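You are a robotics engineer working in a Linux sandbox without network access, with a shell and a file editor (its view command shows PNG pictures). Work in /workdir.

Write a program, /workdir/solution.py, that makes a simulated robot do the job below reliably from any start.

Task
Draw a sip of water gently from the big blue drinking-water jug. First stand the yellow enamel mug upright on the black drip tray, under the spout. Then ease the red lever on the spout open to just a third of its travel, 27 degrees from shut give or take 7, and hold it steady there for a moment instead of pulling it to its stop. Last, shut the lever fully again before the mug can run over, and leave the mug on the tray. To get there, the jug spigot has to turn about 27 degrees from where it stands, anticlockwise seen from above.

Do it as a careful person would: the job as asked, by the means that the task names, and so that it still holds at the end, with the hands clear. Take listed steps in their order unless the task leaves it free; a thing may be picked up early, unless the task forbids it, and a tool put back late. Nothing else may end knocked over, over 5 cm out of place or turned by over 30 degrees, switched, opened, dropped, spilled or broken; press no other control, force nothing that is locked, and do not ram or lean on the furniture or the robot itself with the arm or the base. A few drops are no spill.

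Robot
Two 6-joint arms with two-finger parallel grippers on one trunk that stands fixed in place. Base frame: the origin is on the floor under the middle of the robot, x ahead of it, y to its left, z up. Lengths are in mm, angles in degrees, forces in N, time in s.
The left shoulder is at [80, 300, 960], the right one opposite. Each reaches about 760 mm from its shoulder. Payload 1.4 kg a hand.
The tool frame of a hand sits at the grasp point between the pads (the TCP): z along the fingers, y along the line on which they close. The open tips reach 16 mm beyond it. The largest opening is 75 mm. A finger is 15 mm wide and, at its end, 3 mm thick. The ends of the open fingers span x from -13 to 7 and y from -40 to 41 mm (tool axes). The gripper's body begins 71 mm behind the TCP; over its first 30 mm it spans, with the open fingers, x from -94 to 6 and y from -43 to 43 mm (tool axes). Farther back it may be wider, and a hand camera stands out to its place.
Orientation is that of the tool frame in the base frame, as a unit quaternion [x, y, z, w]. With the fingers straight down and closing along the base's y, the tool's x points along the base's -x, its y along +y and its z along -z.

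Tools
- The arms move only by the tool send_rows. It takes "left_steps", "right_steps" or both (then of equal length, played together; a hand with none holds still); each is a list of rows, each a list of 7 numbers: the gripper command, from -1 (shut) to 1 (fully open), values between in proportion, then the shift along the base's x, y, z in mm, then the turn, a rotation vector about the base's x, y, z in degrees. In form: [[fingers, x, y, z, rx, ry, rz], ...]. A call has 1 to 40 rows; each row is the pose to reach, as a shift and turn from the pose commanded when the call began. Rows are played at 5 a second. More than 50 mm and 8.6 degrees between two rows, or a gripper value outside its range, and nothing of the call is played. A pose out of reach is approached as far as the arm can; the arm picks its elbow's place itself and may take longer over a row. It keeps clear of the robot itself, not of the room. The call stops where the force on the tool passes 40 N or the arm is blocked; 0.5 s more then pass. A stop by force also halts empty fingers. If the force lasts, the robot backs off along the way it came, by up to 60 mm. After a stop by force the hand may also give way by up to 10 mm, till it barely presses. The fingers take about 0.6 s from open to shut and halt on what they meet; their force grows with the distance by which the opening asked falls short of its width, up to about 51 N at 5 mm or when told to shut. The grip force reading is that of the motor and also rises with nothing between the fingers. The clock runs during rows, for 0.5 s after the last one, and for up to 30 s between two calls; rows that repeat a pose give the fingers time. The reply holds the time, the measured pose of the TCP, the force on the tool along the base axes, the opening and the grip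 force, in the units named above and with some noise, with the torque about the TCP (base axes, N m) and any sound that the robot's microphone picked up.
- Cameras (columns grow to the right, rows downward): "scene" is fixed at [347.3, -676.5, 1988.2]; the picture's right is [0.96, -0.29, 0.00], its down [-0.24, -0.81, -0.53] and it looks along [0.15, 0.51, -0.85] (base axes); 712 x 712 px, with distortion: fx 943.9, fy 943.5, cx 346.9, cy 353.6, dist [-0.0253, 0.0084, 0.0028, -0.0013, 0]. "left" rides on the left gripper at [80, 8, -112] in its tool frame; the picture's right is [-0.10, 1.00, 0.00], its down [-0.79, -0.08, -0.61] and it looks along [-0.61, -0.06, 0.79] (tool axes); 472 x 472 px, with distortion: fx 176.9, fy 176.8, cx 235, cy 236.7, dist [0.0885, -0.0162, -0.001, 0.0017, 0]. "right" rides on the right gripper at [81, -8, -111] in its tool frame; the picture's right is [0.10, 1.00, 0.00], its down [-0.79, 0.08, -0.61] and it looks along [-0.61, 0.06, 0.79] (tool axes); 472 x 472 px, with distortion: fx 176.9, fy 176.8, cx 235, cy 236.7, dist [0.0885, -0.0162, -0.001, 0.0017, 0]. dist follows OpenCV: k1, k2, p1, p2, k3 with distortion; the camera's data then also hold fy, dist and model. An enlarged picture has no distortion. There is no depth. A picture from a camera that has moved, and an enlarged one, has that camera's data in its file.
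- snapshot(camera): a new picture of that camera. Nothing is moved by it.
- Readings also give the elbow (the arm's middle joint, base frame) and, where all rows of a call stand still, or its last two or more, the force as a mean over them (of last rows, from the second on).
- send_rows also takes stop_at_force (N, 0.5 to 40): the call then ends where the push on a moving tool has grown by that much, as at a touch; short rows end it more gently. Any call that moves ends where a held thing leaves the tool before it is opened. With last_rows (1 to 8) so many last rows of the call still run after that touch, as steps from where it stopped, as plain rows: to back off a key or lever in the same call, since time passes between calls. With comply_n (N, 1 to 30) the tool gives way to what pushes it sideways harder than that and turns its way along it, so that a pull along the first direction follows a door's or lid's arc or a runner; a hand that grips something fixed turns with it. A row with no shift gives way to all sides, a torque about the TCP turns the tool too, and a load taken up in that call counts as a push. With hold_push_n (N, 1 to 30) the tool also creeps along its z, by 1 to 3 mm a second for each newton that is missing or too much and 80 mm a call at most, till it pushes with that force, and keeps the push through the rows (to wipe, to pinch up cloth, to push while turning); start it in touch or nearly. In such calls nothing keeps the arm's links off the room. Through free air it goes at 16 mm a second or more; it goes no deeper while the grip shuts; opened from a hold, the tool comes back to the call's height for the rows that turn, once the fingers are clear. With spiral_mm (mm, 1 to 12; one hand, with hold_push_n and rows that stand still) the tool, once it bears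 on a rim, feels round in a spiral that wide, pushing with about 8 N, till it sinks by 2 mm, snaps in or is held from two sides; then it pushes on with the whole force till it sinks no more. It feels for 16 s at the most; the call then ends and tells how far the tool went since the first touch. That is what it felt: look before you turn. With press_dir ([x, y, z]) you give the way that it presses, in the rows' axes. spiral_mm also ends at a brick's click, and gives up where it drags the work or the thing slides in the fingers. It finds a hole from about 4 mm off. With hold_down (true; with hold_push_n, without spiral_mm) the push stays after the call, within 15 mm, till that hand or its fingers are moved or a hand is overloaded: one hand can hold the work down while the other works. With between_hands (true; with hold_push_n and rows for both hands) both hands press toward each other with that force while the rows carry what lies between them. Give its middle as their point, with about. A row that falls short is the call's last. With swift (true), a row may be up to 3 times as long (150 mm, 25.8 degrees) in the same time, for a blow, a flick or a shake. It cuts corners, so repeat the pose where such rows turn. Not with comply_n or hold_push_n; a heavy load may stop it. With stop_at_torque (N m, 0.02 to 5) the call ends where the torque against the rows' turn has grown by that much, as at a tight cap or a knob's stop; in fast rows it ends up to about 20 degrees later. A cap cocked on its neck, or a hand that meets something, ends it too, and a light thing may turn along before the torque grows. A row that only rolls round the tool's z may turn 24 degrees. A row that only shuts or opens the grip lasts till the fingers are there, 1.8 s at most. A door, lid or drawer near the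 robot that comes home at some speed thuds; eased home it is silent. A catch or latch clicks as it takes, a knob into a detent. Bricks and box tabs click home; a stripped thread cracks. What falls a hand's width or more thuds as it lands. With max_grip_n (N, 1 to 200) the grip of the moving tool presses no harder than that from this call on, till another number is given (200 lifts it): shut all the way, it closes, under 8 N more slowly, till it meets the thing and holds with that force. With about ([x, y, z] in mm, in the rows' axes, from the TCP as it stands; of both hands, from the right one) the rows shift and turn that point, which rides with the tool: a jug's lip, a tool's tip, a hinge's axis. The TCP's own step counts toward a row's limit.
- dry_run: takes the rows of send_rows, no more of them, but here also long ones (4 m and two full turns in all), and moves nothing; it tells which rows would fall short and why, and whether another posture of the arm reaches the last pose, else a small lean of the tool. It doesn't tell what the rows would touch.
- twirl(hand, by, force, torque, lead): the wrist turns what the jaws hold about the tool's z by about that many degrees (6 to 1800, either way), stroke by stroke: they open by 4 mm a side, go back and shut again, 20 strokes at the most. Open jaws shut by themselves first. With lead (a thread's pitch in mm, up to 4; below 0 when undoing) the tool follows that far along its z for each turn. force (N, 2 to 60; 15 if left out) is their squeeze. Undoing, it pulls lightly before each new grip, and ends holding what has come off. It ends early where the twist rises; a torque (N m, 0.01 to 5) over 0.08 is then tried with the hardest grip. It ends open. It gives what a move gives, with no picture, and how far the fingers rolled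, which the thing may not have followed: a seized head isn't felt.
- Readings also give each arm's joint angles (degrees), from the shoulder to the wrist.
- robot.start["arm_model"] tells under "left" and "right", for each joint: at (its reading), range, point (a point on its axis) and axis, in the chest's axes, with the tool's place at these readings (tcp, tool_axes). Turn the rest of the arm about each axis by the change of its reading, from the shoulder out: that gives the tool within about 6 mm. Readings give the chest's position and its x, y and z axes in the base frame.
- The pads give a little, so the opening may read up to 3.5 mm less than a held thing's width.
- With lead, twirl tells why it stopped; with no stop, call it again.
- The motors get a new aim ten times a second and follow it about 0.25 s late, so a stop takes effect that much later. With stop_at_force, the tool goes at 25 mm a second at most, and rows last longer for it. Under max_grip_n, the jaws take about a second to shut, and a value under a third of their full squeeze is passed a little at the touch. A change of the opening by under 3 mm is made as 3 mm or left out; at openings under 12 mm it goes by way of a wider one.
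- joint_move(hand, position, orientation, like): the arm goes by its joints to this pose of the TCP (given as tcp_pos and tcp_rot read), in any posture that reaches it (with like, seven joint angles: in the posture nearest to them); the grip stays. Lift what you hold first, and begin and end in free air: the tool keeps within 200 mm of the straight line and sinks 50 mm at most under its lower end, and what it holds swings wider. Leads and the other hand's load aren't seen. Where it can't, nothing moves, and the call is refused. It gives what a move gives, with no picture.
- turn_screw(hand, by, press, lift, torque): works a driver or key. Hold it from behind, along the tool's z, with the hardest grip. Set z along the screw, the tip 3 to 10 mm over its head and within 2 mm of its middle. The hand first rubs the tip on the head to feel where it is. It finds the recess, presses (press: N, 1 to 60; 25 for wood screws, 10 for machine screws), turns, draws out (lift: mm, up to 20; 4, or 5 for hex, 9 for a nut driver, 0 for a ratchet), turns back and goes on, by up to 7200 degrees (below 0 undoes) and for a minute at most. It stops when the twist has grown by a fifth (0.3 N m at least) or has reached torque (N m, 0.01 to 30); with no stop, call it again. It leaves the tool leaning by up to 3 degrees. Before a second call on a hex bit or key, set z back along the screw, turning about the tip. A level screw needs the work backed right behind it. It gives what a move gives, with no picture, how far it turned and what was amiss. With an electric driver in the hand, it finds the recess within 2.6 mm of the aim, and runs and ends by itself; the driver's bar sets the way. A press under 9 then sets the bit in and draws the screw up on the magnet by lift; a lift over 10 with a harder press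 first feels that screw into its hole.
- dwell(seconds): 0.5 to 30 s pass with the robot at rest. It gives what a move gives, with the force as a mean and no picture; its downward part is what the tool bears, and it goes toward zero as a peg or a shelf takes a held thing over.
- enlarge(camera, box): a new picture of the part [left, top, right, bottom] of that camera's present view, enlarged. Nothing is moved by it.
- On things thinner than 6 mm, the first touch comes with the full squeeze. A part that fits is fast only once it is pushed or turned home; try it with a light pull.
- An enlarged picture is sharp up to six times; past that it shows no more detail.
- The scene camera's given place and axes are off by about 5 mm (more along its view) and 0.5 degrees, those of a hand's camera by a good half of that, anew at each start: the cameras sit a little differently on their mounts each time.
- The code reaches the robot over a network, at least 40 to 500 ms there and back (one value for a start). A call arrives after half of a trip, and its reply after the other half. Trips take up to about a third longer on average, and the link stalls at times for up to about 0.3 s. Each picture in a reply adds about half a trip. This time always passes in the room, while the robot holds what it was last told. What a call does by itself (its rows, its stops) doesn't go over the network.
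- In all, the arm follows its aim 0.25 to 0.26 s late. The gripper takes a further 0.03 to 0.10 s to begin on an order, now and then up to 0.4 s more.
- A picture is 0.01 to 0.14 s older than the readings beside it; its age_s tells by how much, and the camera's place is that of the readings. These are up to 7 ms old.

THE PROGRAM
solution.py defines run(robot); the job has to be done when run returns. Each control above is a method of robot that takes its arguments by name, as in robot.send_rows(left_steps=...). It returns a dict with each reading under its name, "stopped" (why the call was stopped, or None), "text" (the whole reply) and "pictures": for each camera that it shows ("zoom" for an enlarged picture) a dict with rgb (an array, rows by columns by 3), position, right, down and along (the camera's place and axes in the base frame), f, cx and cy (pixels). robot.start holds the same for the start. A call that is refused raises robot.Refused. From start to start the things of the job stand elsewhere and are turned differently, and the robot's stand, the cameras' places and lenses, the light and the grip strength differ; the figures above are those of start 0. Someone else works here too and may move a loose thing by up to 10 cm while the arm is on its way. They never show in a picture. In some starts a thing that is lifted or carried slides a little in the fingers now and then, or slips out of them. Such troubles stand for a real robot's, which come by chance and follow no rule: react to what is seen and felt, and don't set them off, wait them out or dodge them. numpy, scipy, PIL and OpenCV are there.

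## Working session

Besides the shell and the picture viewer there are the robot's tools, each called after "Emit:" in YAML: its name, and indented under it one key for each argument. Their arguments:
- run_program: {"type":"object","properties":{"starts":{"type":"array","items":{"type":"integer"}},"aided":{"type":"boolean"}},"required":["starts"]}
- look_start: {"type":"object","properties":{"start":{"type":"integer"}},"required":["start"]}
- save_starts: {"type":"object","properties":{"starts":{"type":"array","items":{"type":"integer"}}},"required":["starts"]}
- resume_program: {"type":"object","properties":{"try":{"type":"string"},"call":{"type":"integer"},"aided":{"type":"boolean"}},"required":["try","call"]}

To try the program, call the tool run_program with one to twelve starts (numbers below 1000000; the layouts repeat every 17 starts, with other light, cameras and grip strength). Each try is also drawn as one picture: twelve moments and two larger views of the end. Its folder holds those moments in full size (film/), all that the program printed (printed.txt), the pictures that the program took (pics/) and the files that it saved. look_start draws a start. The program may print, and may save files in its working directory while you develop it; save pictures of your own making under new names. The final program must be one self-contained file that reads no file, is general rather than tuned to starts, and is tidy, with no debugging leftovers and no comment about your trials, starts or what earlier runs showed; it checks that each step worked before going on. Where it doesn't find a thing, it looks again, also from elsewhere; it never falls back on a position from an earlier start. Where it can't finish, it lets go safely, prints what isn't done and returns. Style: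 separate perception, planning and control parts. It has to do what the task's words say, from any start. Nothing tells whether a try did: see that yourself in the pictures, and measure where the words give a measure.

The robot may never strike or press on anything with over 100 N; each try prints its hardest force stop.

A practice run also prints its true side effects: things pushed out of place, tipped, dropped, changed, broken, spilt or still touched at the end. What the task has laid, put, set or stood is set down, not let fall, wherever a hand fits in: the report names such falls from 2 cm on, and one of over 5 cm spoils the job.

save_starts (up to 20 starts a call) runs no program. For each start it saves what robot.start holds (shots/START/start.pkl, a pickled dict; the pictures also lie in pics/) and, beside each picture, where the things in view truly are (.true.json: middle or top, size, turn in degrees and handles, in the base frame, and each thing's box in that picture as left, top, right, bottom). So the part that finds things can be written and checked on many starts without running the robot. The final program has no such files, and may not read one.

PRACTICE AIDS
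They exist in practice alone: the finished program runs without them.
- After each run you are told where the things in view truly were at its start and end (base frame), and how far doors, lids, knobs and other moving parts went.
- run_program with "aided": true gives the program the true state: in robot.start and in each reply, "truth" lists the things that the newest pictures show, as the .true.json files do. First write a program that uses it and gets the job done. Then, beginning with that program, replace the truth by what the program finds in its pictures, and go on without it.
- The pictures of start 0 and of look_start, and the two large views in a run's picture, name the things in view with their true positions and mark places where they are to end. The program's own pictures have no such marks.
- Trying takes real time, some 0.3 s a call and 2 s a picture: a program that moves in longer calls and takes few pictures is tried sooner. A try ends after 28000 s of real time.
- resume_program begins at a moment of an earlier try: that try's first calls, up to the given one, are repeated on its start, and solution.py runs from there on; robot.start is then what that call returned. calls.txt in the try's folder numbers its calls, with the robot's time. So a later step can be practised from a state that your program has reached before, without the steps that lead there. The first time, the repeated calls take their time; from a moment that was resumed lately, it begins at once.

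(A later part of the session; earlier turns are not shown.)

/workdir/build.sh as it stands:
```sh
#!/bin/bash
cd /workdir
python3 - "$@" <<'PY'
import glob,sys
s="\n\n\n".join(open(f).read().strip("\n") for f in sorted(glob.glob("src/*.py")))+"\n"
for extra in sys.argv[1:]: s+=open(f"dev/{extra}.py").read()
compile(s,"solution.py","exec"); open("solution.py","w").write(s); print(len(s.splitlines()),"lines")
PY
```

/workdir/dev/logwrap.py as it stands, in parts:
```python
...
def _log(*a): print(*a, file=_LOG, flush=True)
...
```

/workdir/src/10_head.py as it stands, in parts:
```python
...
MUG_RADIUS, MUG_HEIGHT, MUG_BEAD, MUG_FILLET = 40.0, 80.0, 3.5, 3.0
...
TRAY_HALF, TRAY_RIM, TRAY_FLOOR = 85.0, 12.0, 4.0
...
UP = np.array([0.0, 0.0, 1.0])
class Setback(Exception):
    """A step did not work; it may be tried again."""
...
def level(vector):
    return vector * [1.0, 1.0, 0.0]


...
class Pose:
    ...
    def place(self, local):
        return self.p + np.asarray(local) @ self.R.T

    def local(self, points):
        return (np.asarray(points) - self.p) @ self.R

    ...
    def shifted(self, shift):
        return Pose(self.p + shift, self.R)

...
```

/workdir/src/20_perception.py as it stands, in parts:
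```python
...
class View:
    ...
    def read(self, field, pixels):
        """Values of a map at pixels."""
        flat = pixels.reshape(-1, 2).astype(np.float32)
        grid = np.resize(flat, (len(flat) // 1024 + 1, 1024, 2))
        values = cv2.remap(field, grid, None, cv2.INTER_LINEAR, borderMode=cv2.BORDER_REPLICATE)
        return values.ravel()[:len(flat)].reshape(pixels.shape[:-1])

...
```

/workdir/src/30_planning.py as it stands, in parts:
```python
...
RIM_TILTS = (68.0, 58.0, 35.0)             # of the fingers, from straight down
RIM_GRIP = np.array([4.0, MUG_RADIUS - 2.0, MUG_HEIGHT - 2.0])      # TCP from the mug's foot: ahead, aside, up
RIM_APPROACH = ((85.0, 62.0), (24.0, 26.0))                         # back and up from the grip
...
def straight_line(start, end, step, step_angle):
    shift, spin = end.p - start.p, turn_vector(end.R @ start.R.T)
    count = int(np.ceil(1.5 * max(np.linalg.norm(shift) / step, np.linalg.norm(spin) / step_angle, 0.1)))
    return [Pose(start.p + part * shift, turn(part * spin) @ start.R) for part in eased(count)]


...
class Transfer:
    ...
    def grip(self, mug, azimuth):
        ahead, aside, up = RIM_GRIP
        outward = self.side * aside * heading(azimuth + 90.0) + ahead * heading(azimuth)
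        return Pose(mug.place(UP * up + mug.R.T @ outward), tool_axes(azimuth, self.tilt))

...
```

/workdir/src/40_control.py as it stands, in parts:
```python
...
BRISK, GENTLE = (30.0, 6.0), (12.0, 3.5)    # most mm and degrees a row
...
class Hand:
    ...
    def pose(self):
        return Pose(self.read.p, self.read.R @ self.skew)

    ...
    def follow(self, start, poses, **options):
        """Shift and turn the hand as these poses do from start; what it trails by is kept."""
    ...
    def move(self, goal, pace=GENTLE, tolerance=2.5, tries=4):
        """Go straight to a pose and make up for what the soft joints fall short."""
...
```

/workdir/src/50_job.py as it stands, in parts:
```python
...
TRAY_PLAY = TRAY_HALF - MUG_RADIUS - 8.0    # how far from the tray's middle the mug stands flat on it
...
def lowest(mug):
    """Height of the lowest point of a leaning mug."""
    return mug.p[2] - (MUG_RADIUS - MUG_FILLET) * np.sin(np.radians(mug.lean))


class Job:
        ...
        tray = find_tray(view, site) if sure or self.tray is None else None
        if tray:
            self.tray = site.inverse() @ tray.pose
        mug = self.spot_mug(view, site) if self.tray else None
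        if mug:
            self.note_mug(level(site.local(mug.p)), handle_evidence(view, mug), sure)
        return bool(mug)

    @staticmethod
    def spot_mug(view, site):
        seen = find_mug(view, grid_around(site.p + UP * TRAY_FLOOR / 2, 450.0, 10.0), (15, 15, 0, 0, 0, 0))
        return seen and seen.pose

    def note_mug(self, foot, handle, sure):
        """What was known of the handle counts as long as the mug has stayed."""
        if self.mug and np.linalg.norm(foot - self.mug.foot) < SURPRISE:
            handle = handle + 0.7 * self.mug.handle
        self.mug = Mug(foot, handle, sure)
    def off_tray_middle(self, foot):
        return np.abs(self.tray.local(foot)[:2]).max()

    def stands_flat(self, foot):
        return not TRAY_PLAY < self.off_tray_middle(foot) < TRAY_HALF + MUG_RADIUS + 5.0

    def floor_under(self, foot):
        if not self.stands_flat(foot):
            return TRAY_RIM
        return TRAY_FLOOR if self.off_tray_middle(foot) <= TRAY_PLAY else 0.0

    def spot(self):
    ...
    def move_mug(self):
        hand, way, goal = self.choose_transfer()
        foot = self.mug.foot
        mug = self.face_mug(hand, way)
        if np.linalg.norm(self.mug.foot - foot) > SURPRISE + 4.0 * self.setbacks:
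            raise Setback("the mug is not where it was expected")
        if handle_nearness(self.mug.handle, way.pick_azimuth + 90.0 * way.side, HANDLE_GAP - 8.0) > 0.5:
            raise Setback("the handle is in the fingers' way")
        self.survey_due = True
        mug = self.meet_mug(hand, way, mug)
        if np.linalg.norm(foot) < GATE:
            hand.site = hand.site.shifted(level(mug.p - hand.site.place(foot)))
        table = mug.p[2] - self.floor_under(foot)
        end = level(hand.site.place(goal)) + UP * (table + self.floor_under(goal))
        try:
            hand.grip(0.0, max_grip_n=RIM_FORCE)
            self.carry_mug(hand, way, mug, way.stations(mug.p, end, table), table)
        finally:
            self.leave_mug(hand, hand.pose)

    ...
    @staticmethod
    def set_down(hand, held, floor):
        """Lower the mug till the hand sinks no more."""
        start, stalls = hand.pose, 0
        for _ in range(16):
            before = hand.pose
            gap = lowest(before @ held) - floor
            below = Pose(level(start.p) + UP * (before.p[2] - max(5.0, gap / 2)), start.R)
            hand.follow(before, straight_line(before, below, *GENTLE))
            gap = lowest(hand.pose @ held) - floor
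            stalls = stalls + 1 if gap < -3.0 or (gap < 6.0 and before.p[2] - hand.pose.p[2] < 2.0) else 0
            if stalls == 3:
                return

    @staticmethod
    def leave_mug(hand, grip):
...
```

Emit:
run_program:
  starts: [23,24,25,28,29,31,32,33,35,37]
  aided: true

```text
start 23: the program ran to its end; ended at 165 s after 88 calls; force stops 0; side effects: none; picture: runs/010_start23/film.png
truly, at the start (base frame, mm): enamel mug middle [486.0, 73.0, 840.0], turned 151.0 degrees; drip tray top [675.0, -10.0, 804.0], turned -90.0 degrees; jug spigot middle [662.0, -10.0, 1048.0], turned to 0.0 degrees (shut 0.0, open 80.0); burger bun middle [529.0, 355.0, 835.0]; burger bun middle [530.0, 470.0, 835.0]; bread board middle [580.0, 410.0, 807.0], turned -90.0 degrees; corn cob middle [650.0, 470.0, 838.0], turned -90.0 degrees; drip tray middle [675.0, -10.0, 806.0], turned -90.0 degrees
truly, at the end (base frame, mm): enamel mug middle [656.0, -7.0, 844.0], turned 169.0 degrees; drip tray top [675.0, -10.0, 804.0], turned -90.0 degrees; jug spigot middle [662.0, -10.0, 1048.0], turned to -0.0 degrees (shut 0.0, open 80.0); burger bun middle [529.0, 355.0, 835.0]; bread board middle [580.0, 410.0, 807.0], turned -90.0 degrees
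truly, parts that move: jug spigot turns from 0 (shut) to 80 (open) degrees: 0 at the start, 0 to 28.4 on the way, -0 at the end
Done: a sip is in the mug and the lever is shut.

start 24: the program ran to its end; ended at 119 s after 77 calls; force stops 0; side effects: none; picture: runs/010_start24/film.png
truly, at the start (base frame, mm): enamel mug middle [411.0, 63.0, 840.0], turned 158.0 degrees; drip tray top [625.0, -10.0, 804.0], turned -90.0 degrees; jug spigot middle [612.0, -10.0, 1048.0], turned to 0.0 degrees (shut 0.0, open 80.0); burger bun middle [479.0, 355.0, 835.0]; bread board middle [530.0, 410.0, 807.0], turned -90.0 degrees; burger bun middle [480.0, 470.0, 835.0]; corn cob middle [600.0, 355.0, 838.0], turned -90.0 degrees; corn cob middle [600.0, 470.0, 838.0], turned -90.0 degrees; drip tray middle [625.0, -10.0, 806.0], turned -90.0 degrees; egg middle [820.0, 370.0, 821.0], turned -90.0 degrees; egg middle [800.0, 450.0, 821.0], turned -90.0 degrees
truly, at the end (base frame, mm): enamel mug middle [607.0, 1.0, 844.0], turned 135.0 degrees; drip tray top [625.0, -10.0, 804.0], turned -90.0 degrees; jug spigot middle [612.0, -10.0, 1048.0], turned to -0.0 degrees (shut 0.0, open 80.0); burger bun middle [480.0, 470.0, 835.0]; burger bun middle [479.0, 355.0, 835.0]; bread board middle [530.0, 410.0, 807.0], turned -90.0 degrees; corn cob middle [600.0, 470.0, 838.0], turned -90.0 degrees; corn cob middle [600.0, 355.0, 838.0], turned -90.0 degrees; cream jug middle [530.0, 766.0, 870.0], turned -90.0 degrees
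truly, parts that move: jug spigot turns from 0 (shut) to 80 (open) degrees: 0 at the start, 0 to 28.3 on the way, -0 at the end; water jug flip cap turns from 0 (shut) to 120 (open) degrees: -0 at the start, -0 to -0 on the way, -0 at the end
Done: a sip is in the mug and the lever is shut.

start 25: the program ran to its end; ended at 154 s after 102 calls; force stops 0; side effects: none; picture: runs/010_start25/film.png
truly, at the start (base frame, mm): enamel mug middle [452.0, 90.0, 840.0], turned 97.0 degrees; drip tray top [675.0, -10.0, 804.0], turned -90.0 degrees; jug spigot middle [662.0, -10.0, 1048.0], turned to 0.0 degrees (shut 0.0, open 80.0); burger bun middle [529.0, 355.0, 835.0]; burger bun middle [530.0, 470.0, 835.0]; bread board middle [580.0, 410.0, 807.0], turned -90.0 degrees; corn cob middle [650.0, 355.0, 838.0], turned -90.0 degrees; corn cob middle [650.0, 470.0, 838.0], turned -90.0 degrees; drip tray middle [675.0, -10.0, 806.0], turned -90.0 degrees
truly, at the end (base frame, mm): enamel mug middle [681.0, 7.0, 844.0], turned 73.0 degrees; drip tray top [675.0, -10.0, 804.0], turned -90.0 degrees; jug spigot middle [662.0, -10.0, 1048.0], turned to -0.0 degrees (shut 0.0, open 80.0); burger bun middle [530.0, 470.0, 835.0]; burger bun middle [529.0, 355.0, 835.0]; bread board middle [580.0, 410.0, 807.0], turned -90.0 degrees; corn cob middle [650.0, 470.0, 838.0], turned -90.0 degrees; corn cob middle [650.0, 355.0, 838.0], turned -90.0 degrees; cream jug middle [580.0, 766.0, 870.0], turned -90.0 degrees
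truly, parts that move: jug spigot turns from 0 (shut) to 80 (open) degrees: 0 at the start, 0 to 28.2 on the way, -0 at the end
Setback: the right hand was stopped: stopped in row 6 (right hand): the held thing left the tool; the commanded pose is now the measured one
Done: a sip is in the mug and the lever is shut.

start 28: the program ran to its end; ended at 128 s after 87 calls; force stops 0; side effects: none; picture: runs/010_start28/film.png
truly, at the start (base frame, mm): enamel mug middle [552.0, 155.0, 840.0], turned -64.0 degrees; drip tray top [725.0, -10.0, 804.0], turned -90.0 degrees; jug spigot middle [712.0, -10.0, 1048.0], turned to 0.0 degrees (shut 0.0, open 80.0); burger bun middle [579.0, 355.0, 835.0]; burger bun middle [580.0, 470.0, 835.0]; bread board middle [630.0, 410.0, 807.0], turned -90.0 degrees; corn cob middle [700.0, 355.0, 838.0], turned -90.0 degrees; corn cob middle [700.0, 470.0, 838.0], turned -90.0 degrees; drip tray middle [725.0, -10.0, 806.0], turned -90.0 degrees
truly, at the end (base frame, mm): enamel mug middle [734.0, -32.0, 844.0], turned -67.0 degrees; drip tray top [725.0, -10.0, 804.0], turned -90.0 degrees; jug spigot middle [712.0, -10.0, 1048.0], turned to -0.0 degrees (shut 0.0, open 80.0); burger bun middle [580.0, 470.0, 835.0]; burger bun middle [579.0, 355.0, 835.0]; bread board middle [630.0, 410.0, 807.0], turned -90.0 degrees; corn cob middle [700.0, 470.0, 838.0], turned -90.0 degrees; corn cob middle [700.0, 355.0, 838.0], turned -90.0 degrees; cream jug middle [630.0, 766.0, 870.0], turned -90.0 degrees
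truly, parts that move: jug spigot turns from 0 (shut) to 80 (open) degrees: 0 at the start, 0 to 27.4 on the way, -0 at the end
Done: a sip is in the mug and the lever is shut.

start 29: the program ran to its end; ended at 127 s after 86 calls; force stops 0; side effects: none; picture: runs/010_start29/film.png
truly, at the start (base frame, mm): enamel mug middle [439.0, 167.0, 840.0], turned 126.0 degrees; drip tray top [625.0, -10.0, 804.0], turned -90.0 degrees; jug spigot middle [612.0, -10.0, 1048.0], turned to 0.0 degrees (shut 0.0, open 80.0); burger bun middle [479.0, 355.0, 835.0]; bread board middle [530.0, 410.0, 807.0], turned -90.0 degrees; burger bun middle [480.0, 470.0, 835.0]; corn cob middle [600.0, 355.0, 838.0], turned -90.0 degrees; corn cob middle [600.0, 470.0, 838.0], turned -90.0 degrees; drip tray middle [625.0, -10.0, 806.0], turned -90.0 degrees; egg middle [820.0, 370.0, 821.0], turned -90.0 degrees; egg middle [800.0, 450.0, 821.0], turned -90.0 degrees
truly, at the end (base frame, mm): enamel mug middle [619.0, 8.0, 844.0], turned 101.0 degrees; drip tray top [625.0, -10.0, 804.0], turned -90.0 degrees; jug spigot middle [612.0, -10.0, 1048.0], turned to -0.0 degrees (shut 0.0, open 80.0); burger bun middle [480.0, 470.0, 835.0]; burger bun middle [479.0, 355.0, 835.0]; bread board middle [530.0, 410.0, 807.0], turned -90.0 degrees; corn cob middle [600.0, 470.0, 838.0], turned -90.0 degrees; corn cob middle [600.0, 355.0, 838.0], turned -90.0 degrees; cream jug middle [530.0, 766.0, 870.0], turned -90.0 degrees
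truly, parts that move: jug spigot turns from 0 (shut) to 80 (open) degrees: 0 at the start, 0 to 28.8 on the way, -0 at the end
Done: a sip is in the mug and the lever is shut.

start 31: the program ran to its end; ended at 123 s after 81 calls; force stops 0; side effects: none; picture: runs/010_start31/film.png
truly, at the start (base frame, mm): enamel mug middle [501.0, 169.0, 840.0], turned -167.0 degrees; drip tray top [725.0, -10.0, 804.0], turned -90.0 degrees; jug spigot middle [712.0, -10.0, 1048.0], turned to 0.0 degrees (shut 0.0, open 80.0); burger bun middle [579.0, 355.0, 835.0]; burger bun middle [580.0, 470.0, 835.0]; bread board middle [630.0, 410.0, 807.0], turned -90.0 degrees; corn cob middle [700.0, 355.0, 838.0], turned -90.0 degrees; corn cob middle [700.0, 470.0, 838.0], turned -90.0 degrees; drip tray middle [725.0, -10.0, 806.0], turned -90.0 degrees
truly, at the end (base frame, mm): enamel mug middle [706.0, -12.0, 844.0], turned 160.0 degrees; drip tray top [725.0, -10.0, 804.0], turned -90.0 degrees; jug spigot middle [712.0, -10.0, 1048.0], turned to -0.0 degrees (shut 0.0, open 80.0); burger bun middle [580.0, 470.0, 835.0]; burger bun middle [579.0, 355.0, 835.0]; bread board middle [630.0, 410.0, 807.0], turned -90.0 degrees; corn cob middle [700.0, 470.0, 838.0], turned -90.0 degrees; corn cob middle [700.0, 355.0, 838.0], turned -90.0 degrees; cream jug middle [630.0, 766.0, 870.0], turned -90.0 degrees
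truly, parts that move: jug spigot turns from 0 (shut) to 80 (open) degrees: 0 at the start, 0 to 27.6 on the way, -0 at the end
Done: a sip is in the mug and the lever is shut.

start 32: the program ran to its end; ended at 135 s after 78 calls; force stops 0; side effects: none; picture: runs/010_start32/film.png
truly, at the start (base frame, mm): enamel mug middle [477.0, 173.0, 840.0], turned 80.0 degrees; drip tray top [575.0, -10.0, 804.0], turned -90.0 degrees; jug spigot middle [562.0, -10.0, 1048.0], turned to 0.0 degrees (shut 0.0, open 80.0); burger bun middle [429.0, 355.0, 835.0]; bread board middle [480.0, 410.0, 807.0], turned -90.0 degrees; corn cob middle [550.0, 355.0, 838.0], turned -90.0 degrees; burger bun middle [430.0, 470.0, 835.0]; corn cob middle [550.0, 470.0, 838.0], turned -90.0 degrees; drip tray middle [575.0, -10.0, 806.0], turned -90.0 degrees; egg middle [770.0, 370.0, 821.0], turned -90.0 degrees; egg middle [750.0, 450.0, 821.0], turned -90.0 degrees
truly, at the end (base frame, mm): enamel mug middle [586.0, 5.0, 844.0], turned 65.0 degrees; jug spigot middle [562.0, -10.0, 1048.0], turned to -0.0 degrees (shut 0.0, open 80.0); burger bun middle [430.0, 470.0, 835.0]; burger bun middle [429.0, 355.0, 835.0]; bread board middle [480.0, 410.0, 807.0], turned -90.0 degrees; corn cob middle [550.0, 470.0, 838.0], turned -90.0 degrees; corn cob middle [550.0, 355.0, 838.0], turned -90.0 degrees; cream jug middle [480.0, 766.0, 870.0], turned -90.0 degrees
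truly, parts that move: jug spigot turns from 0 (shut) to 80 (open) degrees: 0 at the start, 0 to 28.2 on the way, -0 at the end; water jug flip cap turns from 0 (shut) to 120 (open) degrees: -0 at the start, -0 to -0 on the way, -0 at the end
Done: a sip is in the mug and the lever is shut.

start 33: the program ran to its end; ended at 159 s after 113 calls; force stops 0; side effects: none; picture: runs/010_start33/film.png
truly, at the start (base frame, mm): enamel mug middle [488.0, 198.0, 840.0], turned 89.0 degrees; drip tray top [725.0, -10.0, 804.0], turned -90.0 degrees; jug spigot middle [712.0, -10.0, 1048.0], turned to 0.0 degrees (shut 0.0, open 80.0); burger bun middle [579.0, 355.0, 835.0]; burger bun middle [580.0, 470.0, 835.0]; bread board middle [630.0, 410.0, 807.0], turned -90.0 degrees; corn cob middle [700.0, 355.0, 838.0], turned -90.0 degrees; corn cob middle [700.0, 470.0, 838.0], turned -90.0 degrees; drip tray middle [725.0, -10.0, 806.0], turned -90.0 degrees
truly, at the end (base frame, mm): enamel mug middle [742.0, 10.0, 844.0], turned 47.0 degrees; drip tray top [733.0, -11.0, 804.0], turned -92.0 degrees; jug spigot middle [712.0, -10.0, 1048.0], turned to -0.0 degrees (shut 0.0, open 80.0); burger bun middle [580.0, 470.0, 835.0]; burger bun middle [579.0, 355.0, 835.0]; bread board middle [630.0, 410.0, 807.0], turned -90.0 degrees; corn cob middle [700.0, 470.0, 838.0], turned -90.0 degrees; corn cob middle [700.0, 355.0, 838.0], turned -90.0 degrees; cream jug middle [630.0, 766.0, 870.0], turned -90.0 degrees
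truly, parts that move: jug spigot turns from 0 (shut) to 80 (open) degrees: 0 at the start, 0 to 28 on the way, -0 at the end; water jug flip cap turns from 0 (shut) to 120 (open) degrees: -0 at the start, -0 to -0 on the way, -0 at the end
Setback: the right hand was stopped: stopped in row 6 (right hand): the held thing left the tool; the commanded pose is now the measured one
Setback: the right hand was stopped: stopped in row 1 (right hand): the arm was blocked; the commanded pose is now the measured one
Done: a sip is in the mug and the lever is shut.

start 35: the program ran to its end; ended at 128 s after 79 calls; force stops 0; side effects: none; picture: runs/010_start35/film.png
truly, at the start (base frame, mm): enamel mug middle [507.0, 108.0, 840.0], turned -121.0 degrees; drip tray top [675.0, -10.0, 804.0], turned -90.0 degrees; jug spigot middle [662.0, -10.0, 1048.0], turned to 0.0 degrees (shut 0.0, open 80.0); burger bun middle [529.0, 355.0, 835.0]; burger bun middle [530.0, 470.0, 835.0]; bread board middle [580.0, 410.0, 807.0], turned -90.0 degrees; corn cob middle [650.0, 355.0, 838.0], turned -90.0 degrees; corn cob middle [650.0, 470.0, 838.0], turned -90.0 degrees; drip tray middle [675.0, -10.0, 806.0], turned -90.0 degrees
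truly, at the end (base frame, mm): enamel mug middle [670.0, -20.0, 844.0], turned -128.0 degrees; drip tray top [675.0, -10.0, 804.0], turned -90.0 degrees; jug spigot middle [662.0, -10.0, 1048.0], turned to -0.0 degrees (shut 0.0, open 80.0); burger bun middle [530.0, 470.0, 835.0]; burger bun middle [529.0, 355.0, 835.0]; bread board middle [580.0, 410.0, 807.0], turned -90.0 degrees; corn cob middle [650.0, 470.0, 838.0], turned -90.0 degrees; corn cob middle [650.0, 355.0, 838.0], turned -90.0 degrees; cream jug middle [580.0, 766.0, 870.0], turned -90.0 degrees
truly, parts that move: jug spigot turns from 0 (shut) to 80 (open) degrees: 0 at the start, 0 to 28 on the way, -0 at the end
Done: a sip is in the mug and the lever is shut.

start 37: the program ran to its end; ended at 177 s after 91 calls; force stops 0; side effects: none; picture: runs/010_start37/film.png
truly, at the start (base frame, mm): enamel mug middle [615.0, 235.0, 840.0], turned 106.0 degrees; drip tray top [675.0, 40.0, 804.0], turned -90.0 degrees; jug spigot middle [662.0, 40.0, 1048.0], turned to 0.0 degrees (shut 0.0, open 80.0); burger bun middle [529.0, 405.0, 835.0]; bread board middle [580.0, 460.0, 807.0], turned -90.0 degrees; burger bun middle [530.0, 520.0, 835.0]; corn cob middle [650.0, 405.0, 838.0], turned -90.0 degrees; corn cob middle [650.0, 520.0, 838.0], turned -90.0 degrees; drip tray middle [675.0, 40.0, 806.0], turned -90.0 degrees
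truly, at the end (base frame, mm): enamel mug middle [676.0, 56.0, 844.0], turned 90.0 degrees; drip tray top [675.0, 40.0, 804.0], turned -90.0 degrees; jug spigot middle [662.0, 40.0, 1048.0], turned to -0.0 degrees (shut 0.0, open 80.0); burger bun middle [530.0, 520.0, 835.0]; burger bun middle [529.0, 405.0, 835.0]; bread board middle [580.0, 460.0, 807.0], turned -90.0 degrees; corn cob middle [650.0, 520.0, 838.0], turned -90.0 degrees; corn cob middle [650.0, 405.0, 838.0], turned -90.0 degrees
truly, parts that move: jug spigot turns from 0 (shut) to 80 (open) degrees: 0 at the start, 0 to 28.2 on the way, -0 at the end
Setback: the mug has moved
Done: a sip is in the mug and the lever is shut.
```

```bash
cd /workdir; python3 dev/sum.py 010_start25 010_start33 010_start37 | cut -c1-250; python3 dev/sum.py 010_start2[3489] 010_start3[125] | grep -E '==|holds|lever \(|mug moved.*(leave|meet)|None' | cut -c1-220
```

```text
== runs/010_start25 Setback: the right hand was stopped: stopped in row 6 (right hand): the held thing left the tool; the commanded pose is now the measured one / Done: a sip is in the mug and the lever is shut.
   foot[-219.7 81.5 0. ] h96.0(3.5) sureTrue true ([-221.0, 81.0], 97, 0)
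    right (cost=(4.203347413154831), side=-1, tilt=68.0, pick_azimuth=(40.0), place_azimuth=(30.0)) [0. 0. 0.]
   foot[-215.2 87.3 0. ] h96.0(2.4) sureTrue true ([-221.0, 81.0], 97, 0)
    36 send_rows move_mug>carry_mug>move                    !!STOP stopped in row 6 (right hand): the held thing left the tool; the commanded pose is now the measured one
   holds (w,lean,true) [(5.8, 0, 1), (5.8, 2, 1)] z [12, 16, 17, 21, 0]
   foot[-160.3 40.5 0. ] h84.0(3.5) sureTrue true ([-161.0, 40.0], 84, 0)
    right (cost=(4.125397485652902), side=-1, tilt=68.0, pick_azimuth=(30.0), place_azimuth=(25.0)) [0. 0. 0.]
   foot[-159.4 44.6 0. ] h84.0(2.5) sureTrue true ([-161.0, 40.0], 84, 0)
  mug moved  54 _run_code>move_mug>grip [514.0, 29.6, 840.0] -> ([518.9, 32.9, 841.0], 78, 1, 799.0)
   holds (w,lean,true) [(5.0, 2, 1), (5.0, 2, 1), (5.0, 2, 1), (5.0, 3, 2), (5.0, 3, 1), (5.0, 3, 2), (5.0, 3, 1)] z [0, 15, 19, 36, 22, 23, 22, 21, 13]
   foot[5.6 2.6 0. ] h76.0(4.9) sureTrue true ([0.0, -2.0], 73, 0)
   foot[5.5 2.7 0. ] h76.0(6.9) sureTrue true ([0.0, -2.0], 73, 0)
   lever (az,true,F) 0.8/0.2/7 20.7/19.6/5 29.3/28.2/6 None/28.2/None -1.3/-0.0/13 calls 102
== runs/010_start33 Setback: the right hand was stopped: stopped in row 6 (right hand): the held thing left the tool; the commanded pose is now the measured one / Setback: the right hand was stopped: stopped in row 1 (right hand): the arm was blocked
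   foot[-237.7 186.8 0. ] h88.0(1.4) sureTrue true ([-237.0, 188.0], 89, 0)
    right (cost=(5.205141442725167), side=-1, tilt=68.0, pick_azimuth=(50.0), place_azimuth=(25.0)) [0. 0. 0.]
   foot[-236.9 189.2 0. ] h88.0(1.0) sureTrue true ([-237.0, 188.0], 89, 0)
  mug moved  23 _run_code>move_mug>grip [487.7, 178.5, 840.0] -> ([490.3, 182.7, 841.0], 82, 2, 799.0)
    38 send_rows move_mug>carry_mug>move                    !!STOP stopped in row 6 (right hand): the held thing left the tool; the commanded pose is now the measured one
   holds (w,lean,true) [(5.4, 2, 2), (5.4, 2, 1), (5.4, 3, 2), (5.4, 2, 2), (5.2, 2, 2)] z [1, 16, 18, 21, 25, 25, 32, 30, 22, 0]
   foot[-123. 46.8 0. ] h76.0(2.6) sureTrue true ([-124.0, 46.0], 74, 0)
    right (cost=(4.155608557566587), side=-1, tilt=68.0, pick_azimuth=(25.0), place_azimuth=(20.0)) [-0.  0.  0.]
   foot[-122.8 48.9 0. ] h76.0(1.8) sureTrue true ([-124.0, 46.0], 74, 0)
  mug moved  55 _run_code>move_mug>grip [601.6, 36.3, 840.0] -> ([606.7, 39.9, 841.0], 68, 2, 799.0)
  TRAY moved  55 send_rows _run_code>move_mug>grip                    [726.0, -10.0] [731. -10.]
    85 send_rows move_mug>carry_mug>set_down                !!STOP stopped in row 1 (right hand): the arm was blocked; the commanded pose is now the measured one
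  mug moved  86 move_mug>leave_mug>grip [725.0, -8.7, 849.0] -> ([728.7, -4.3, 844.0], 47, 0, 804.0)
   holds (w,lean,true) [(5.4, 2, 2), (4.9, 2, 2), (4.7, 4, 4), (4.7, 4, 4), (4.7, 4, 3), (4.7, 5, 4)] z [2, 2, 1, 2, 31, 14, 15, 11, 7]
   foot[6.5 9.6 0. ] h48.0(0.4) sureTrue true ([-4.0, 7.0], 47, 0)
   foot[6.5 9.7 0. ] h48.0(1.0) sureTrue true ([-4.0, 7.0], 47, 0)
   lever (az,true,F) 0.8/-0.0/1 21.5/20.2/7 29.1/28.0/3 None/28.0/None -0.7/-0.0/4 calls 113
== runs/010_start37 Setback: the mug has moved / Done: a sip is in the mug and the lever is shut.
   foot[-52.9 177.9 0. ] h104.0(2.1) sureTrue true ([-55.0, 176.0], 106, 0)
    left (cost=(4.217643147789825), side=-1, tilt=68.0, pick_azimuth=(-15.0), place_azimuth=(-20.0)) [0. 0. 0.]
   foot[-50.5 170.9 0. ] h104.0(5.0) sureTrue true ([-55.0, 176.0], 106, 0)
  mug moved  18 move_mug>meet_mug>move [620.4, 216.3, 840.0] -> ([682.0, 190.5, 840.0], 108, 0, 800.0)
   holds (w,lean,true) [] z []
   foot[ 10.1 153. 0. ] h104.0(2.8) sureTrue true ([7.0, 150.0], 108, 0)
    left (cost=(4.158632361864683), side=-1, tilt=68.0, pick_azimuth=(-15.0), place_azimuth=(-25.0)) [0. 0. 0.]
   foot[ 11.5 145. 0. ] h104.0(6.8) sureTrue true ([7.0, 150.0], 108, 0)
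  mug moved  36 _run_code>move_mug>grip [682.0, 190.5, 840.0] -> ([688.4, 186.8, 841.0], 100, 1, 800.0)
   holds (w,lean,true) [(4.8, 1, 1), (4.8, 1, 0), (4.8, 1, 1), (4.8, 1, 1), (4.8, 2, 1), (4.8, 1, 1), (4.8, 2, 1)] z [1, 8, 18, 27, 23, 21, 21, 32, 22, 12]
   foot[ 4.4 -2. 0. ] h92.0(7.1) sureTrue true ([1.0, -4.0], 90, 0)
   foot[ 4.4 -2. 0. ] h92.0(7.7) sureTrue true ([1.0, -4.0], 90, 0)
   lever (az,true,F) 0.7/0.4/11 21.0/20.0/4 29.1/28.2/3 None/28.2/None -2.3/-0.0/13 calls  91
== runs/010_start23 Done: a sip is in the mug and the lever is shut.
   holds (w,lean,true) [(4.2, 2, 3), (4.1, 2, 2), (4.1, 3, 3), (4.1, 4, 3), (4.1, 3, 3), (4.1, 3, 3), (4.1, 3, 3)] z [7, 19, 31, 20, 23, 21, 21, 13]
    50 snapshot  _run_code>survey>scene                     find_mug None
    53 snapshot  _run_code>survey>scene                     find_mug None
    68 snapshot  draw_sip>work_lever>scene                  find_mug None
    78 snapshot  _run_code>survey>scene                     find_mug None
    81 snapshot  _run_code>survey>scene                     find_mug None
   lever (az,true,F) -0.1/-0.0/2 19.8/19.5/5 28.6/28.3/8 None/28.4/None -2.6/-0.0/12 calls  88
== runs/010_start24 Done: a sip is in the mug and the lever is shut.
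   holds (w,lean,true) [(5.1, 2, 2), (5.1, 3, 2), (5.1, 3, 2), (5.1, 3, 2), (5.1, 3, 2), (5.1, 3, 2), (5.1, 3, 2), (5.1, 3, 2)] z [9, 18, 20, 30, 22, 24, 24, 23, 24, 14]
   lever (az,true,F) -0.7/0.0/5 20.0/20.5/5 27.7/28.2/3 None/28.3/None -2.9/-0.0/7 calls  77
== runs/010_start28 Done: a sip is in the mug and the lever is shut.
  mug moved  59 move_mug>leave_mug>grip [722.7, -17.6, 847.0] -> ([726.4, -14.1, 844.0], -67, 0, 804.0)
   holds (w,lean,true) [(5.3, 5, 6), (5.2, 6, 5), (5.2, 6, 6), (5.2, 5, 5), (5.2, 5, 6), (5.2, 6, 6), (5.2, 6, 6), (5.2, 6, 6), (5.2, 6, 6), (5.2, 6, 6)] z [1, 16, 22, 27, 27, 23, 26, 27, 33, 35, 31, 30, 29, 18]
   lever (az,true,F) -2.0/-0.0/2 18.5/20.1/6 25.8/27.3/1 None/27.4/None -3.4/-0.0/7 calls  87
== runs/010_start29 Done: a sip is in the mug and the lever is shut.
  mug moved  58 move_mug>leave_mug>grip [621.7, -13.3, 848.0] -> ([622.7, -11.1, 844.0], 101, 0, 804.0)
   holds (w,lean,true) [(5.8, 3, 5), (5.8, 6, 7), (5.8, 6, 6), (5.8, 5, 6), (5.8, 6, 6), (5.8, 6, 6), (5.8, 6, 7), (5.8, 6, 6), (5.8, 5, 6)] z [10, 18, 20, 26, 31, 25, 27, 25, 26, 38, 29, 27, 18]
   lever (az,true,F) 0.4/-0.0/6 21.0/20.2/6 29.5/28.8/6 None/28.8/None -2.0/-0.0/11 calls  86
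== runs/010_start31 Done: a sip is in the mug and the lever is shut.
  mug moved  53 move_mug>leave_mug>grip [717.5, -21.0, 846.0] -> ([724.3, -18.7, 844.0], 160, 0, 804.0)
   holds (w,lean,true) [(4.6, 2, 3), (4.6, 2, 1), (4.6, 4, 2), (4.6, 4, 2), (4.2, 4, 6), (4.2, 5, 6), (4.2, 5, 6), (4.2, 5, 6), (4.0, 5, 6), (4.0, 5, 6)] z [2, 14, 17, 19, 23, 24, 20, 25, 30, 31, 29, 29, 24, 16]
   lever (az,true,F) -0.9/0.4/3 19.6/20.4/2 26.7/27.5/1 None/27.6/None -3.3/-0.0/12 calls  81
== runs/010_start32 Done: a sip is in the mug and the lever is shut.
   holds (w,lean,true) [(5.0, 1, 1), (5.0, 1, 2), (4.8, 1, 2), (4.8, 1, 3), (4.8, 0, 2), (4.8, 1, 2), (4.8, 1, 1), (4.8, 1, 2), (4.8, 1, 2)] z [1, 6, 22, 24, 22, 17, 23, 23, 24, 34, 22, 16]
   lever (az,true,F) -0.9/-0.0/3 19.0/19.7/6 27.4/28.2/8 None/28.2/None -3.3/-0.0/11 calls  78
== runs/010_start35 Done: a sip is in the mug and the lever is shut.
  mug moved  51 move_mug>leave_mug>grip [676.0, -11.5, 846.0] -> ([684.0, -6.5, 844.0], -132, 0, 804.0)
   holds (w,lean,true) [(6.1, 3, 5), (5.1, 7, 8), (5.1, 7, 8), (5.1, 7, 8), (5.1, 7, 8), (5.1, 8, 9), (5.1, 8, 9), (5.1, 7, 9)] z [1, 13, 17, 20, 26, 22, 23, 35, 29, 25, 26, 25, 15]
   lever (az,true,F) 1.3/-0.0/4 21.5/19.6/4 29.7/27.9/3 None/28.0/None -1.2/-0.0/19 calls  79
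```

```bash
cd /workdir; awk '$1>=48 && $1<=88 && /^ *[0-9]/' runs/010_start33/log.txt | sed -e 's/send_rows//; s/_run_code>//; s/move_mug>//; s/ \+/ /g; s/| LEV.*//; s/roll[-0-9.]* //' | grep -v snapshot | cut -c1-190; echo; awk '$1>=16 && $1<=24 && /^ *[0-9]/' runs/010_start37/log.txt | sed -e 's/send_rows//; s/_run_code>//; s/move_mug>//; s/ \+/ /g; s/| LEV.*//; s/roll[-0-9.]* //' | cut -c1-190
```

```text
 48 face_mug>travel>move t76.3 r n1 d[ 1.5 -0.3 -5.3] p[546.2 -32.7 941.4] az25.5 tilt67.3 w33.8 F[-0.3 -0.6 0.9] | MUG [601.6 36.3 840. ] y74 t0 z800.0 | T[726. -10.] 
 50 meet_mug>move t79.1 r n10 d[ 58.4 27. -43.3] p[601. -4.4 895.6] az25.7 tilt67.2 w33.8 F[-4.7 -2.1 0.7] | MUG [601.6 36.3 840. ] y74 t0 z800.0 | T[726. -10.] 
 51 meet_mug>move t79.8 r n1 d[ 3.2 -1. 2.8] p[604.6 -6. 898.6] az25.7 tilt67.7 w33.8 F[-5. -2.4 -0.2] | MUG [601.6 36.3 840. ] y74 t0 z800.0 | T[726. -10.] 
 53 meet_mug>move t81.6 r n5 d[ 21.8 6.3 -23.7] p[626.1 0.9 875.9] az25.3 tilt67.6 w33.8 F[-5.7 -3. 1.3] | MUG [601.6 36.3 840. ] y74 t0 z800.0 | T[726. -10.] 
 55 grip t83.1 r n3 d[0. 0. 0.] p[627. 1.1 876.9] az25.4 tilt67.8 w5.4 F[-5.2 -1.9 1.7] | MUG [606.7 39.9 841. ] y68 t2 z799.0 | T[731. -10.] 
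 57 carry_mug>move t84.2 r n2 d[-4.9 -2.9 9.7] p[624.3 -0.2 878.7] az25.5 tilt67.7 w5.0 F[ 9.3 5.3 -2.3] | MUG [606.1 39.2 842. ] y66 t2 z799.0 | T[731. -10.] 
 58 carry_mug>move t85.1 r n2 d[-2.6 -1.7 8.2] p[619.6 -4.4 879.1] az25.2 tilt66.2 w4.9 F[ 4.8 2.2 -2.7] | MUG [601.5 35.5 842. ] y64 t2 z799.0 | T[731. -10.] 
 59 carry_mug>move t86.1 r n2 d[2.1 2.5 7.8] p[619. -4.5 879.6] az25.4 tilt65.9 w4.9 F[ 4.4 2.4 -3.2] | MUG [600.8 34.3 841. ] y65 t2 z799.0 | T[731. -10.] 
 60 carry_mug>move t87.1 r n2 d[2.7 2.6 7.3] p[618.8 -3.3 879.8] az25.4 tilt66.0 w4.9 F[ 0.3 1.1 -2.6] | MUG [601.8 34.3 842. ] y65 t2 z800.0 | T[731. -10.] 
 62 carry_mug>move t88.9 r n6 d[ 32.5 -33. 8.9] p[651.4 -32.8 905.8] az23.0 tilt69.7 w4.7 F[-5.5 -0.5 -0.5] | MUG [637.8 8.8 871. ] y62 t6 z824.0 | T[733. -11.] 
 63 carry_mug>move t90.1 r n3 d[ -0.2 -3.4 -16.8] p[651.7 -36.6 890.2] az23.0 tilt67.7 w4.7 F[-0.6 0.2 -0.7] | MUG [636.8 4.8 854. ] y62 t4 z809.0 | T[733. -11.] 
 65 carry_mug>move t92.0 r n6 d[ 33.1 -32. -1.3] p[686.9 -68.1 890.6] az20.4 tilt68.0 w4.7 F[-7.6 -2.4 0.4] | MUG [674. -25.7 855. ] y59 t4 z810.0 | T[733. -11.] 
 67 carry_mug>move t93.2 r n3 d[21.7 7.6 -2. ] p[706.7 -60.2 887.2] az20.4 tilt67.0 w4.7 F[-14.4 -5.3 0.7] | MUG [694. -19.7 851. ] y59 t3 z807.0 | T[733. -11.] 
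 69 carry_mug>move t94.8 r n4 d[24.6 8.8 -7.8] p[732.7 -50.9 883.3] az20.4 tilt68.2 w4.7 F[-16.1 -6.7 0.6] | MUG [720. -9.7 847. ] y59 t4 z802.0 | T[733. -11.] 
 71 carry_mug>set_down t95.7 r n1 d[ 0. 0. -5.5] p[733.4 -51.2 883.3] az20.4 tilt68.3 w4.7 F[-13.3 -4.7 2.3] | MUG [721. -8.7 847. ] y59 t4 z802.0 | T[733. -11.] 
 72 carry_mug>set_down t96.5 r n1 d[-0.4 -0.2 -5.4] p[735.1 -51.1 883.7] az20.4 tilt69.1 w4.7 F[0.1 0.2 2.8] | MUG [723. -7.7 848. ] y59 t5 z802.0 | T[733. -11.] 
 73 carry_mug>set_down t97.2 r n1 d[-2.1 -0.3 -5.4] p[735.4 -51.1 883.3] az20.4 tilt69.2 w4.7 F[-7.8 -2. 3.1] | MUG [724. -7.7 848. ] y59 t5 z802.0 | T[733. -11.] 
 74 carry_mug>set_down t98.0 r n1 d[-2.4 -0.3 -5.2] p[735.4 -51. 883.5] az20.3 tilt69.4 w4.7 F[2.2 1.8 2.7] | MUG [724. -7.7 848. ] y59 t5 z802.0 | T[733. -11.] 
 75 carry_mug>set_down t98.8 r n1 d[-2.4 -0.4 -5.3] p[734.6 -50. 882.8] az20.4 tilt69.2 w4.7 F[ 0.7 -0.2 1.4] | MUG [724. -8.7 848. ] y59 t5 z802.0 | T[733. -11.] 
 76 carry_mug>set_down t99.7 r n1 d[-1.6 -1.4 -5. ] p[735.7 -50.9 882.6] az20.2 tilt69.0 w4.7 F[3.1 1. 2. ] | MUG [724. -8.7 848. ] y59 t5 z802.0 | T[733. -11.] 
 77 carry_mug>set_down t100.4 r n1 d[-2.7 -0.5 -5. ] p[735.6 -51.3 882.1] az20.3 tilt68.8 w4.7 F[0.1 0.1 3.7] | MUG [724. -8.7 848. ] y59 t5 z802.0 | T[733. -11.] 
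 78 carry_mug>set_down t101.2 r n1 d[-2.6 -0.1 -5. ] p[734.6 -49.6 881.9] az20.5 tilt68.8 w4.7 F[2.1 1.1 4.2] | MUG [724. -8.7 848. ] y59 t5 z802.0 | T[733. -11.] 
 79 carry_mug>set_down t102.2 r n1 d[-1.6 -1.8 -5. ] p[735.1 -49.4 882.2] az20.4 tilt69.3 w4.7 F[11. 4.4 4.4] | MUG [725. -7.7 849. ] y59 t6 z802.0 | T[733. -11.] 
 80 carry_mug>set_down t102.9 r n1 d[-2.1 -2. -5. ] p[735.9 -50.7 881.7] az20.3 tilt69.3 w4.7 F[5.3 1.4 4.8] | MUG [725. -7.7 849. ] y59 t6 z802.0 | T[733. -11.] 
 81 carry_mug>set_down t103.8 r n1 d[-2.9 -0.7 -5. ] p[735.7 -51.4 881.1] az20.3 tilt69.1 w4.7 F[-10.4 -4. 4.4] | MUG [725. -7.7 849. ] y59 t6 z802.0 | T[733. -11.] 
 82 carry_mug>set_down t104.6 r n1 d[-2.7 0. -5. ] p[735. -50.2 881.2] az20.3 tilt69.1 w4.7 F[6.2 2.5 5.3] | MUG [725. -8.7 849. ] y59 t6 z802.0 | T[733. -11.] 
 83 carry_mug>set_down t105.3 r n1 d[-2. -1.2 -5. ] p[735.1 -50.7 880.9] az20.3 tilt69.0 w4.7 F[2.1 0.7 4.5] | MUG [725. -8.7 849. ] y59 t6 z802.0 | T[733. -11.] 
 84 carry_mug>set_down t106.1 r n1 d[-2.1 -0.7 -5. ] p[734.8 -50.5 880.7] az20.2 tilt69.0 w4.7 F[5.7 1.1 4. ] | MUG [725. -8.7 849. ] y59 t6 z802.0 | T[733. -11.] 
 85 carry_mug>set_down t107.4 r n1 d[-1.8 -0.9 -5. ] p[736.2 -51. 883.1] az20.0 tilt69.4 w4.7 F[2.8 0.4 0.1] | MUG [725. -8.7 849. ] y59 t6 z802.0 | T[733. -11.] 
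 86 leave_mug>grip t108.7 r n3 d[0. 0. 0.] p[736.7 -51.7 883.8] az20.0 tilt69.4 w29.5 F[ 0.1 0.8 -0.7] | MUG [728.7 -4.3 844. ] y47 t0 z804.0 | T[733. -11.] 
 87 leave_mug>move t109.7 r n2 d[-0.5 0.7 10.3] p[735.6 -51.4 884.7] az20.2 tilt68.8 w29.5 F[ 1.1 -0.1 -0.4] | MUG [728.7 -4.3 844. ] y47 t0 z804.0 | T[733. -11.] 
 88 leave_mug>move t110.7 r n2 d[0.6 0.4 9.4] p[734.4 -50.9 884.2] az20.2 tilt68.2 w29.5 F[-0.5 0.7 -2. ] | MUG [728.7 -4.3 844. ] y47 t0 z804.0 | T[733. -11.] 

 16 face_mug>travel>move t37.5 l n1 d[ 1. -3.2 -11.8] p[535.8 203.8 931.2] az-15.6 tilt67.6 w34.0 F[0.1 0.6 3.9] | MUG [620.4 216.3 840. ] y106 t0 z800.0 | T[675. 40.] 
 17 snapshot face_mug>see_mug>view | MUG [620.4 216.3 840. ] y106 t0 z800.0 | T[675. 40.] 
 18 meet_mug>move t41.0 l n10 d[ 63.7 -22.4 -34.2] p[598.5 181.1 897. ] az-15.7 tilt66.4 w34.0 F[-5.3 1.2 1. ] | MUG [682. 190.5 840. ] y108 t0 z800.0 | T[675. 40.] 
 19 snapshot meet_mug>see_mug>view | MUG [682. 190.5 840. ] y108 t0 z800.0 | T[675. 40.] 
 20 meet_mug>leave_mug>grip t43.1 l n3 d[0. 0. 0.] p[598.7 181.3 897.1] az-15.7 tilt66.4 w29.9 F[-5.2 0.6 1. ] | MUG [682. 190.5 840. ] y108 t0 z800.0 | T[675. 40.] 
 21 meet_mug>leave_mug>move t45.8 l n9 d[-58.7 16.1 36.2] p[544.1 195.1 927.2] az-15.5 tilt66.6 w29.9 F[ 5.3 -0.6 -1.3] | MUG [682. 190.5 840. ] y108 t0 z800.0 | T[675. 40.] 
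 22 survey>park>travel t54.9 l n40 d[-198.6 304.5 158. ] p[ 342.6 502.1 1094. ] az35.1 tilt59.6 w74.8 F[-0.9 -1.2 -0.4] | MUG [682. 190.5 840. ] y108 t0 z800.0 | T[675. 40.] 
 23 survey>park>travel t57.2 l n7 d[ -3.3 -15.5 -65.4] p[ 338.6 486.5 1025.1] az34.3 tilt49.4 w74.8 F[0.3 1.7 1.5] | MUG [682. 190.5 840. ] y108 t0 z800.0 | T[675. 40.] 
 24 snapshot survey>scene | MUG [682. 190.5 840. ] y108 t0 z800.0 | T[675. 40.] 
```

```bash
cd /workdir; python3 - <<'E'
s=open('src/30_planning.py').read()
s=s.replace("RIM_GRIP = np.array([4.0, MUG_RADIUS - 2.0, MUG_HEIGHT - 2.0])      # TCP from the mug's foot: ahead, aside, up",
"RIM_GRIP = np.array([0.0, MUG_RADIUS - 2.0, MUG_HEIGHT - 2.0])      # TCP from the mug's foot: ahead, aside, up")
open('src/30_planning.py','w').write(s)
s=open('src/50_job.py').read()
s=s.replace('''        if not self.stands_flat(foot):
            return TRAY_RIM
        return TRAY_FLOOR if self.off_tray_middle(foot) <= TRAY_PLAY else 0.0
''','''        """Height over the table of the lowest point of a mug that stands there."""
        return TRAY_FLOOR if self.off_tray_middle(foot) < TRAY_HALF else 0.0
''')
s=s.replace("table = mug.p[2] - self.floor_under(foot)","table = lowest(mug) - self.floor_under(foot)")
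a=s.index('    def set_down'); b=s.index('    @staticmethod\n    def leave_mug')
s=s[:a]+'''    def set_down(hand, held, floor):
        """Lower the mug till the hand sinks no more; a stall in the air is just the joints' friction."""
        start, stalls = hand.pose, 0
        for _ in range(16):
            before = hand.pose
            gap = lowest(before @ held) - floor
            below = Pose(level(start.p) + UP * (before.p[2] - max(5.0, gap / 2)), start.R)
            hand.follow(before, straight_line(before, below, *GENTLE))
            gap = lowest(hand.pose @ held) - floor
            stalls = stalls + 1 if before.p[2] - hand.pose.p[2] < 2.0 else 0
            if stalls >= (3 if gap < 6.0 else 6):
                return

'''+s[b:]
open('src/50_job.py','w').write(s)
E
cat > dev/t_drop.py <<'E'

# ---- dev test: let the mug go when it is over the tray's rim ----
_old_check = Job.check_hold
_DROPPED = []
def _check(self, hand, held):
    held = _old_check(self, hand, held)
    off = self.off_tray_middle(level(hand.site.local(hand.pose.place(held.p))))
    if not _DROPPED and 55 < off < 112:
        _DROPPED.append(1); _log("TEST DROP at", off)
        hand.grip(25.0); hand.move(hand.pose.shifted(UP * 18), tolerance=5); hand.grip(0.0)
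        raise Setback("test drop")
    return held
Job.check_hold = _check
E
./build.sh logwrap t_drop; grep -n "set_down" runs/010_start3[15]/log.txt | sed -e 's/send_rows//; s/_run_code>//; s/move_mug>//; s/ \+/ /g; s/| LEV.*//; s/roll[-0-9.]* //' | cut -c21-200
```

```text
1229 lines
.txt:72: 47 carry_mug>set_down t63.4 r n1 d[ 0. 0. -5.] p[724.8 -56.4 897.2] az25.0 tilt67.9 w4.0 F[-0.1 0.9 -0.4] | MUG [714.5 -22. 851. ] y162 t5 z805.0 | T[725. -10.] 
.txt:73: 48 carry_mug>set_down t64.4 r n1 d[ 0.2 0.3 -5. ] p[725.7 -55. 894.8] az25.1 tilt68.1 w4.0 F[ 7.1 2.6 -2.1] | MUG [716.5 -21. 849. ] y162 t6 z801.0 | T[725. -10.] 
.txt:74: 49 carry_mug>set_down t65.2 r n1 d[-0.7 -1.1 -5. ] p[725.6 -55.1 891.4] az25.1 tilt68.4 w4.0 F[-0.1 0.4 0.5] | MUG [716.5 -21. 846. ] y162 t6 z799.0 | T[725. -10.] 
.txt:75: 50 carry_mug>set_down t66.3 r n1 d[-0.6 -1. -5. ] p[727.1 -55.3 891.1] az25.1 tilt69.3 w4.0 F[-10.8 -3.7 0.6] | MUG [717.5 -20. 846. ] y162 t7 z798.0 | T[725. -10.] 
.txt:76: 51 carry_mug>set_down t67.1 r n1 d[-2.1 -0.8 -5. ] p[727.1 -55.5 891.6] az25.1 tilt69.3 w4.0 F[ 1.1 -0.3 1.8] | MUG [717.5 -20. 846. ] y162 t7 z798.0 | T[725. -10.] 
.txt:77: 52 carry_mug>set_down t67.9 r n1 d[-2.1 -0.6 -5. ] p[726.4 -54.6 890.8] az25.1 tilt68.9 w4.0 F[-8.9 -3.2 1.4] | MUG [717.5 -21. 846. ] y162 t7 z798.0 | T[725. -10.] 
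.txt:71: 46 carry_mug>set_down t66.9 r n1 d[ 0. 0. -5.] p[650. 10.4 886.6] az35.7 tilt67.9 w5.1 F[-4.4 -2.5 -0.2] | MUG [672. -14.5 851. ] y-132 t8 z802.0 | T[675. -10.] 
.txt:72: 47 carry_mug>set_down t67.8 r n1 d[ 0.5 -0.1 -5. ] p[650.1 10.4 881.6] az35.7 tilt67.8 w5.1 F[-4.1 -2.1 -0.1] | MUG [672. -13.5 846. ] y-132 t8 z797.0 | T[675. -10.] 
.txt:73: 48 carry_mug>set_down t68.7 r n1 d[ 0.4 -0.1 -5. ] p[653.1 11.9 881.6] az35.1 tilt69.1 w5.1 F[1.7 1.2 1.2] | MUG [676.3 -11.7 846. ] y-133 t9 z796.0 | T[675. -10.] 
.txt:74: 49 carry_mug>set_down t69.6 r n1 d[-2.6 -1.6 -5. ] p[653.5 11.2 881.1] az35.2 tilt69.6 w5.1 F[-4. -0.5 1.6] | MUG [676.3 -11.7 846. ] y-133 t10 z795.0 | T[675. -10.] 
.txt:75: 50 carry_mug>set_down t70.5 r n1 d[-3. -0.9 -5. ] p[652.9 11.7 881.4] az35.5 tilt69.6 w5.1 F[3.9 3. 0.9] | MUG [676. -11.5 846. ] y-132 t10 z795.0 | T[675. -10.] 
```

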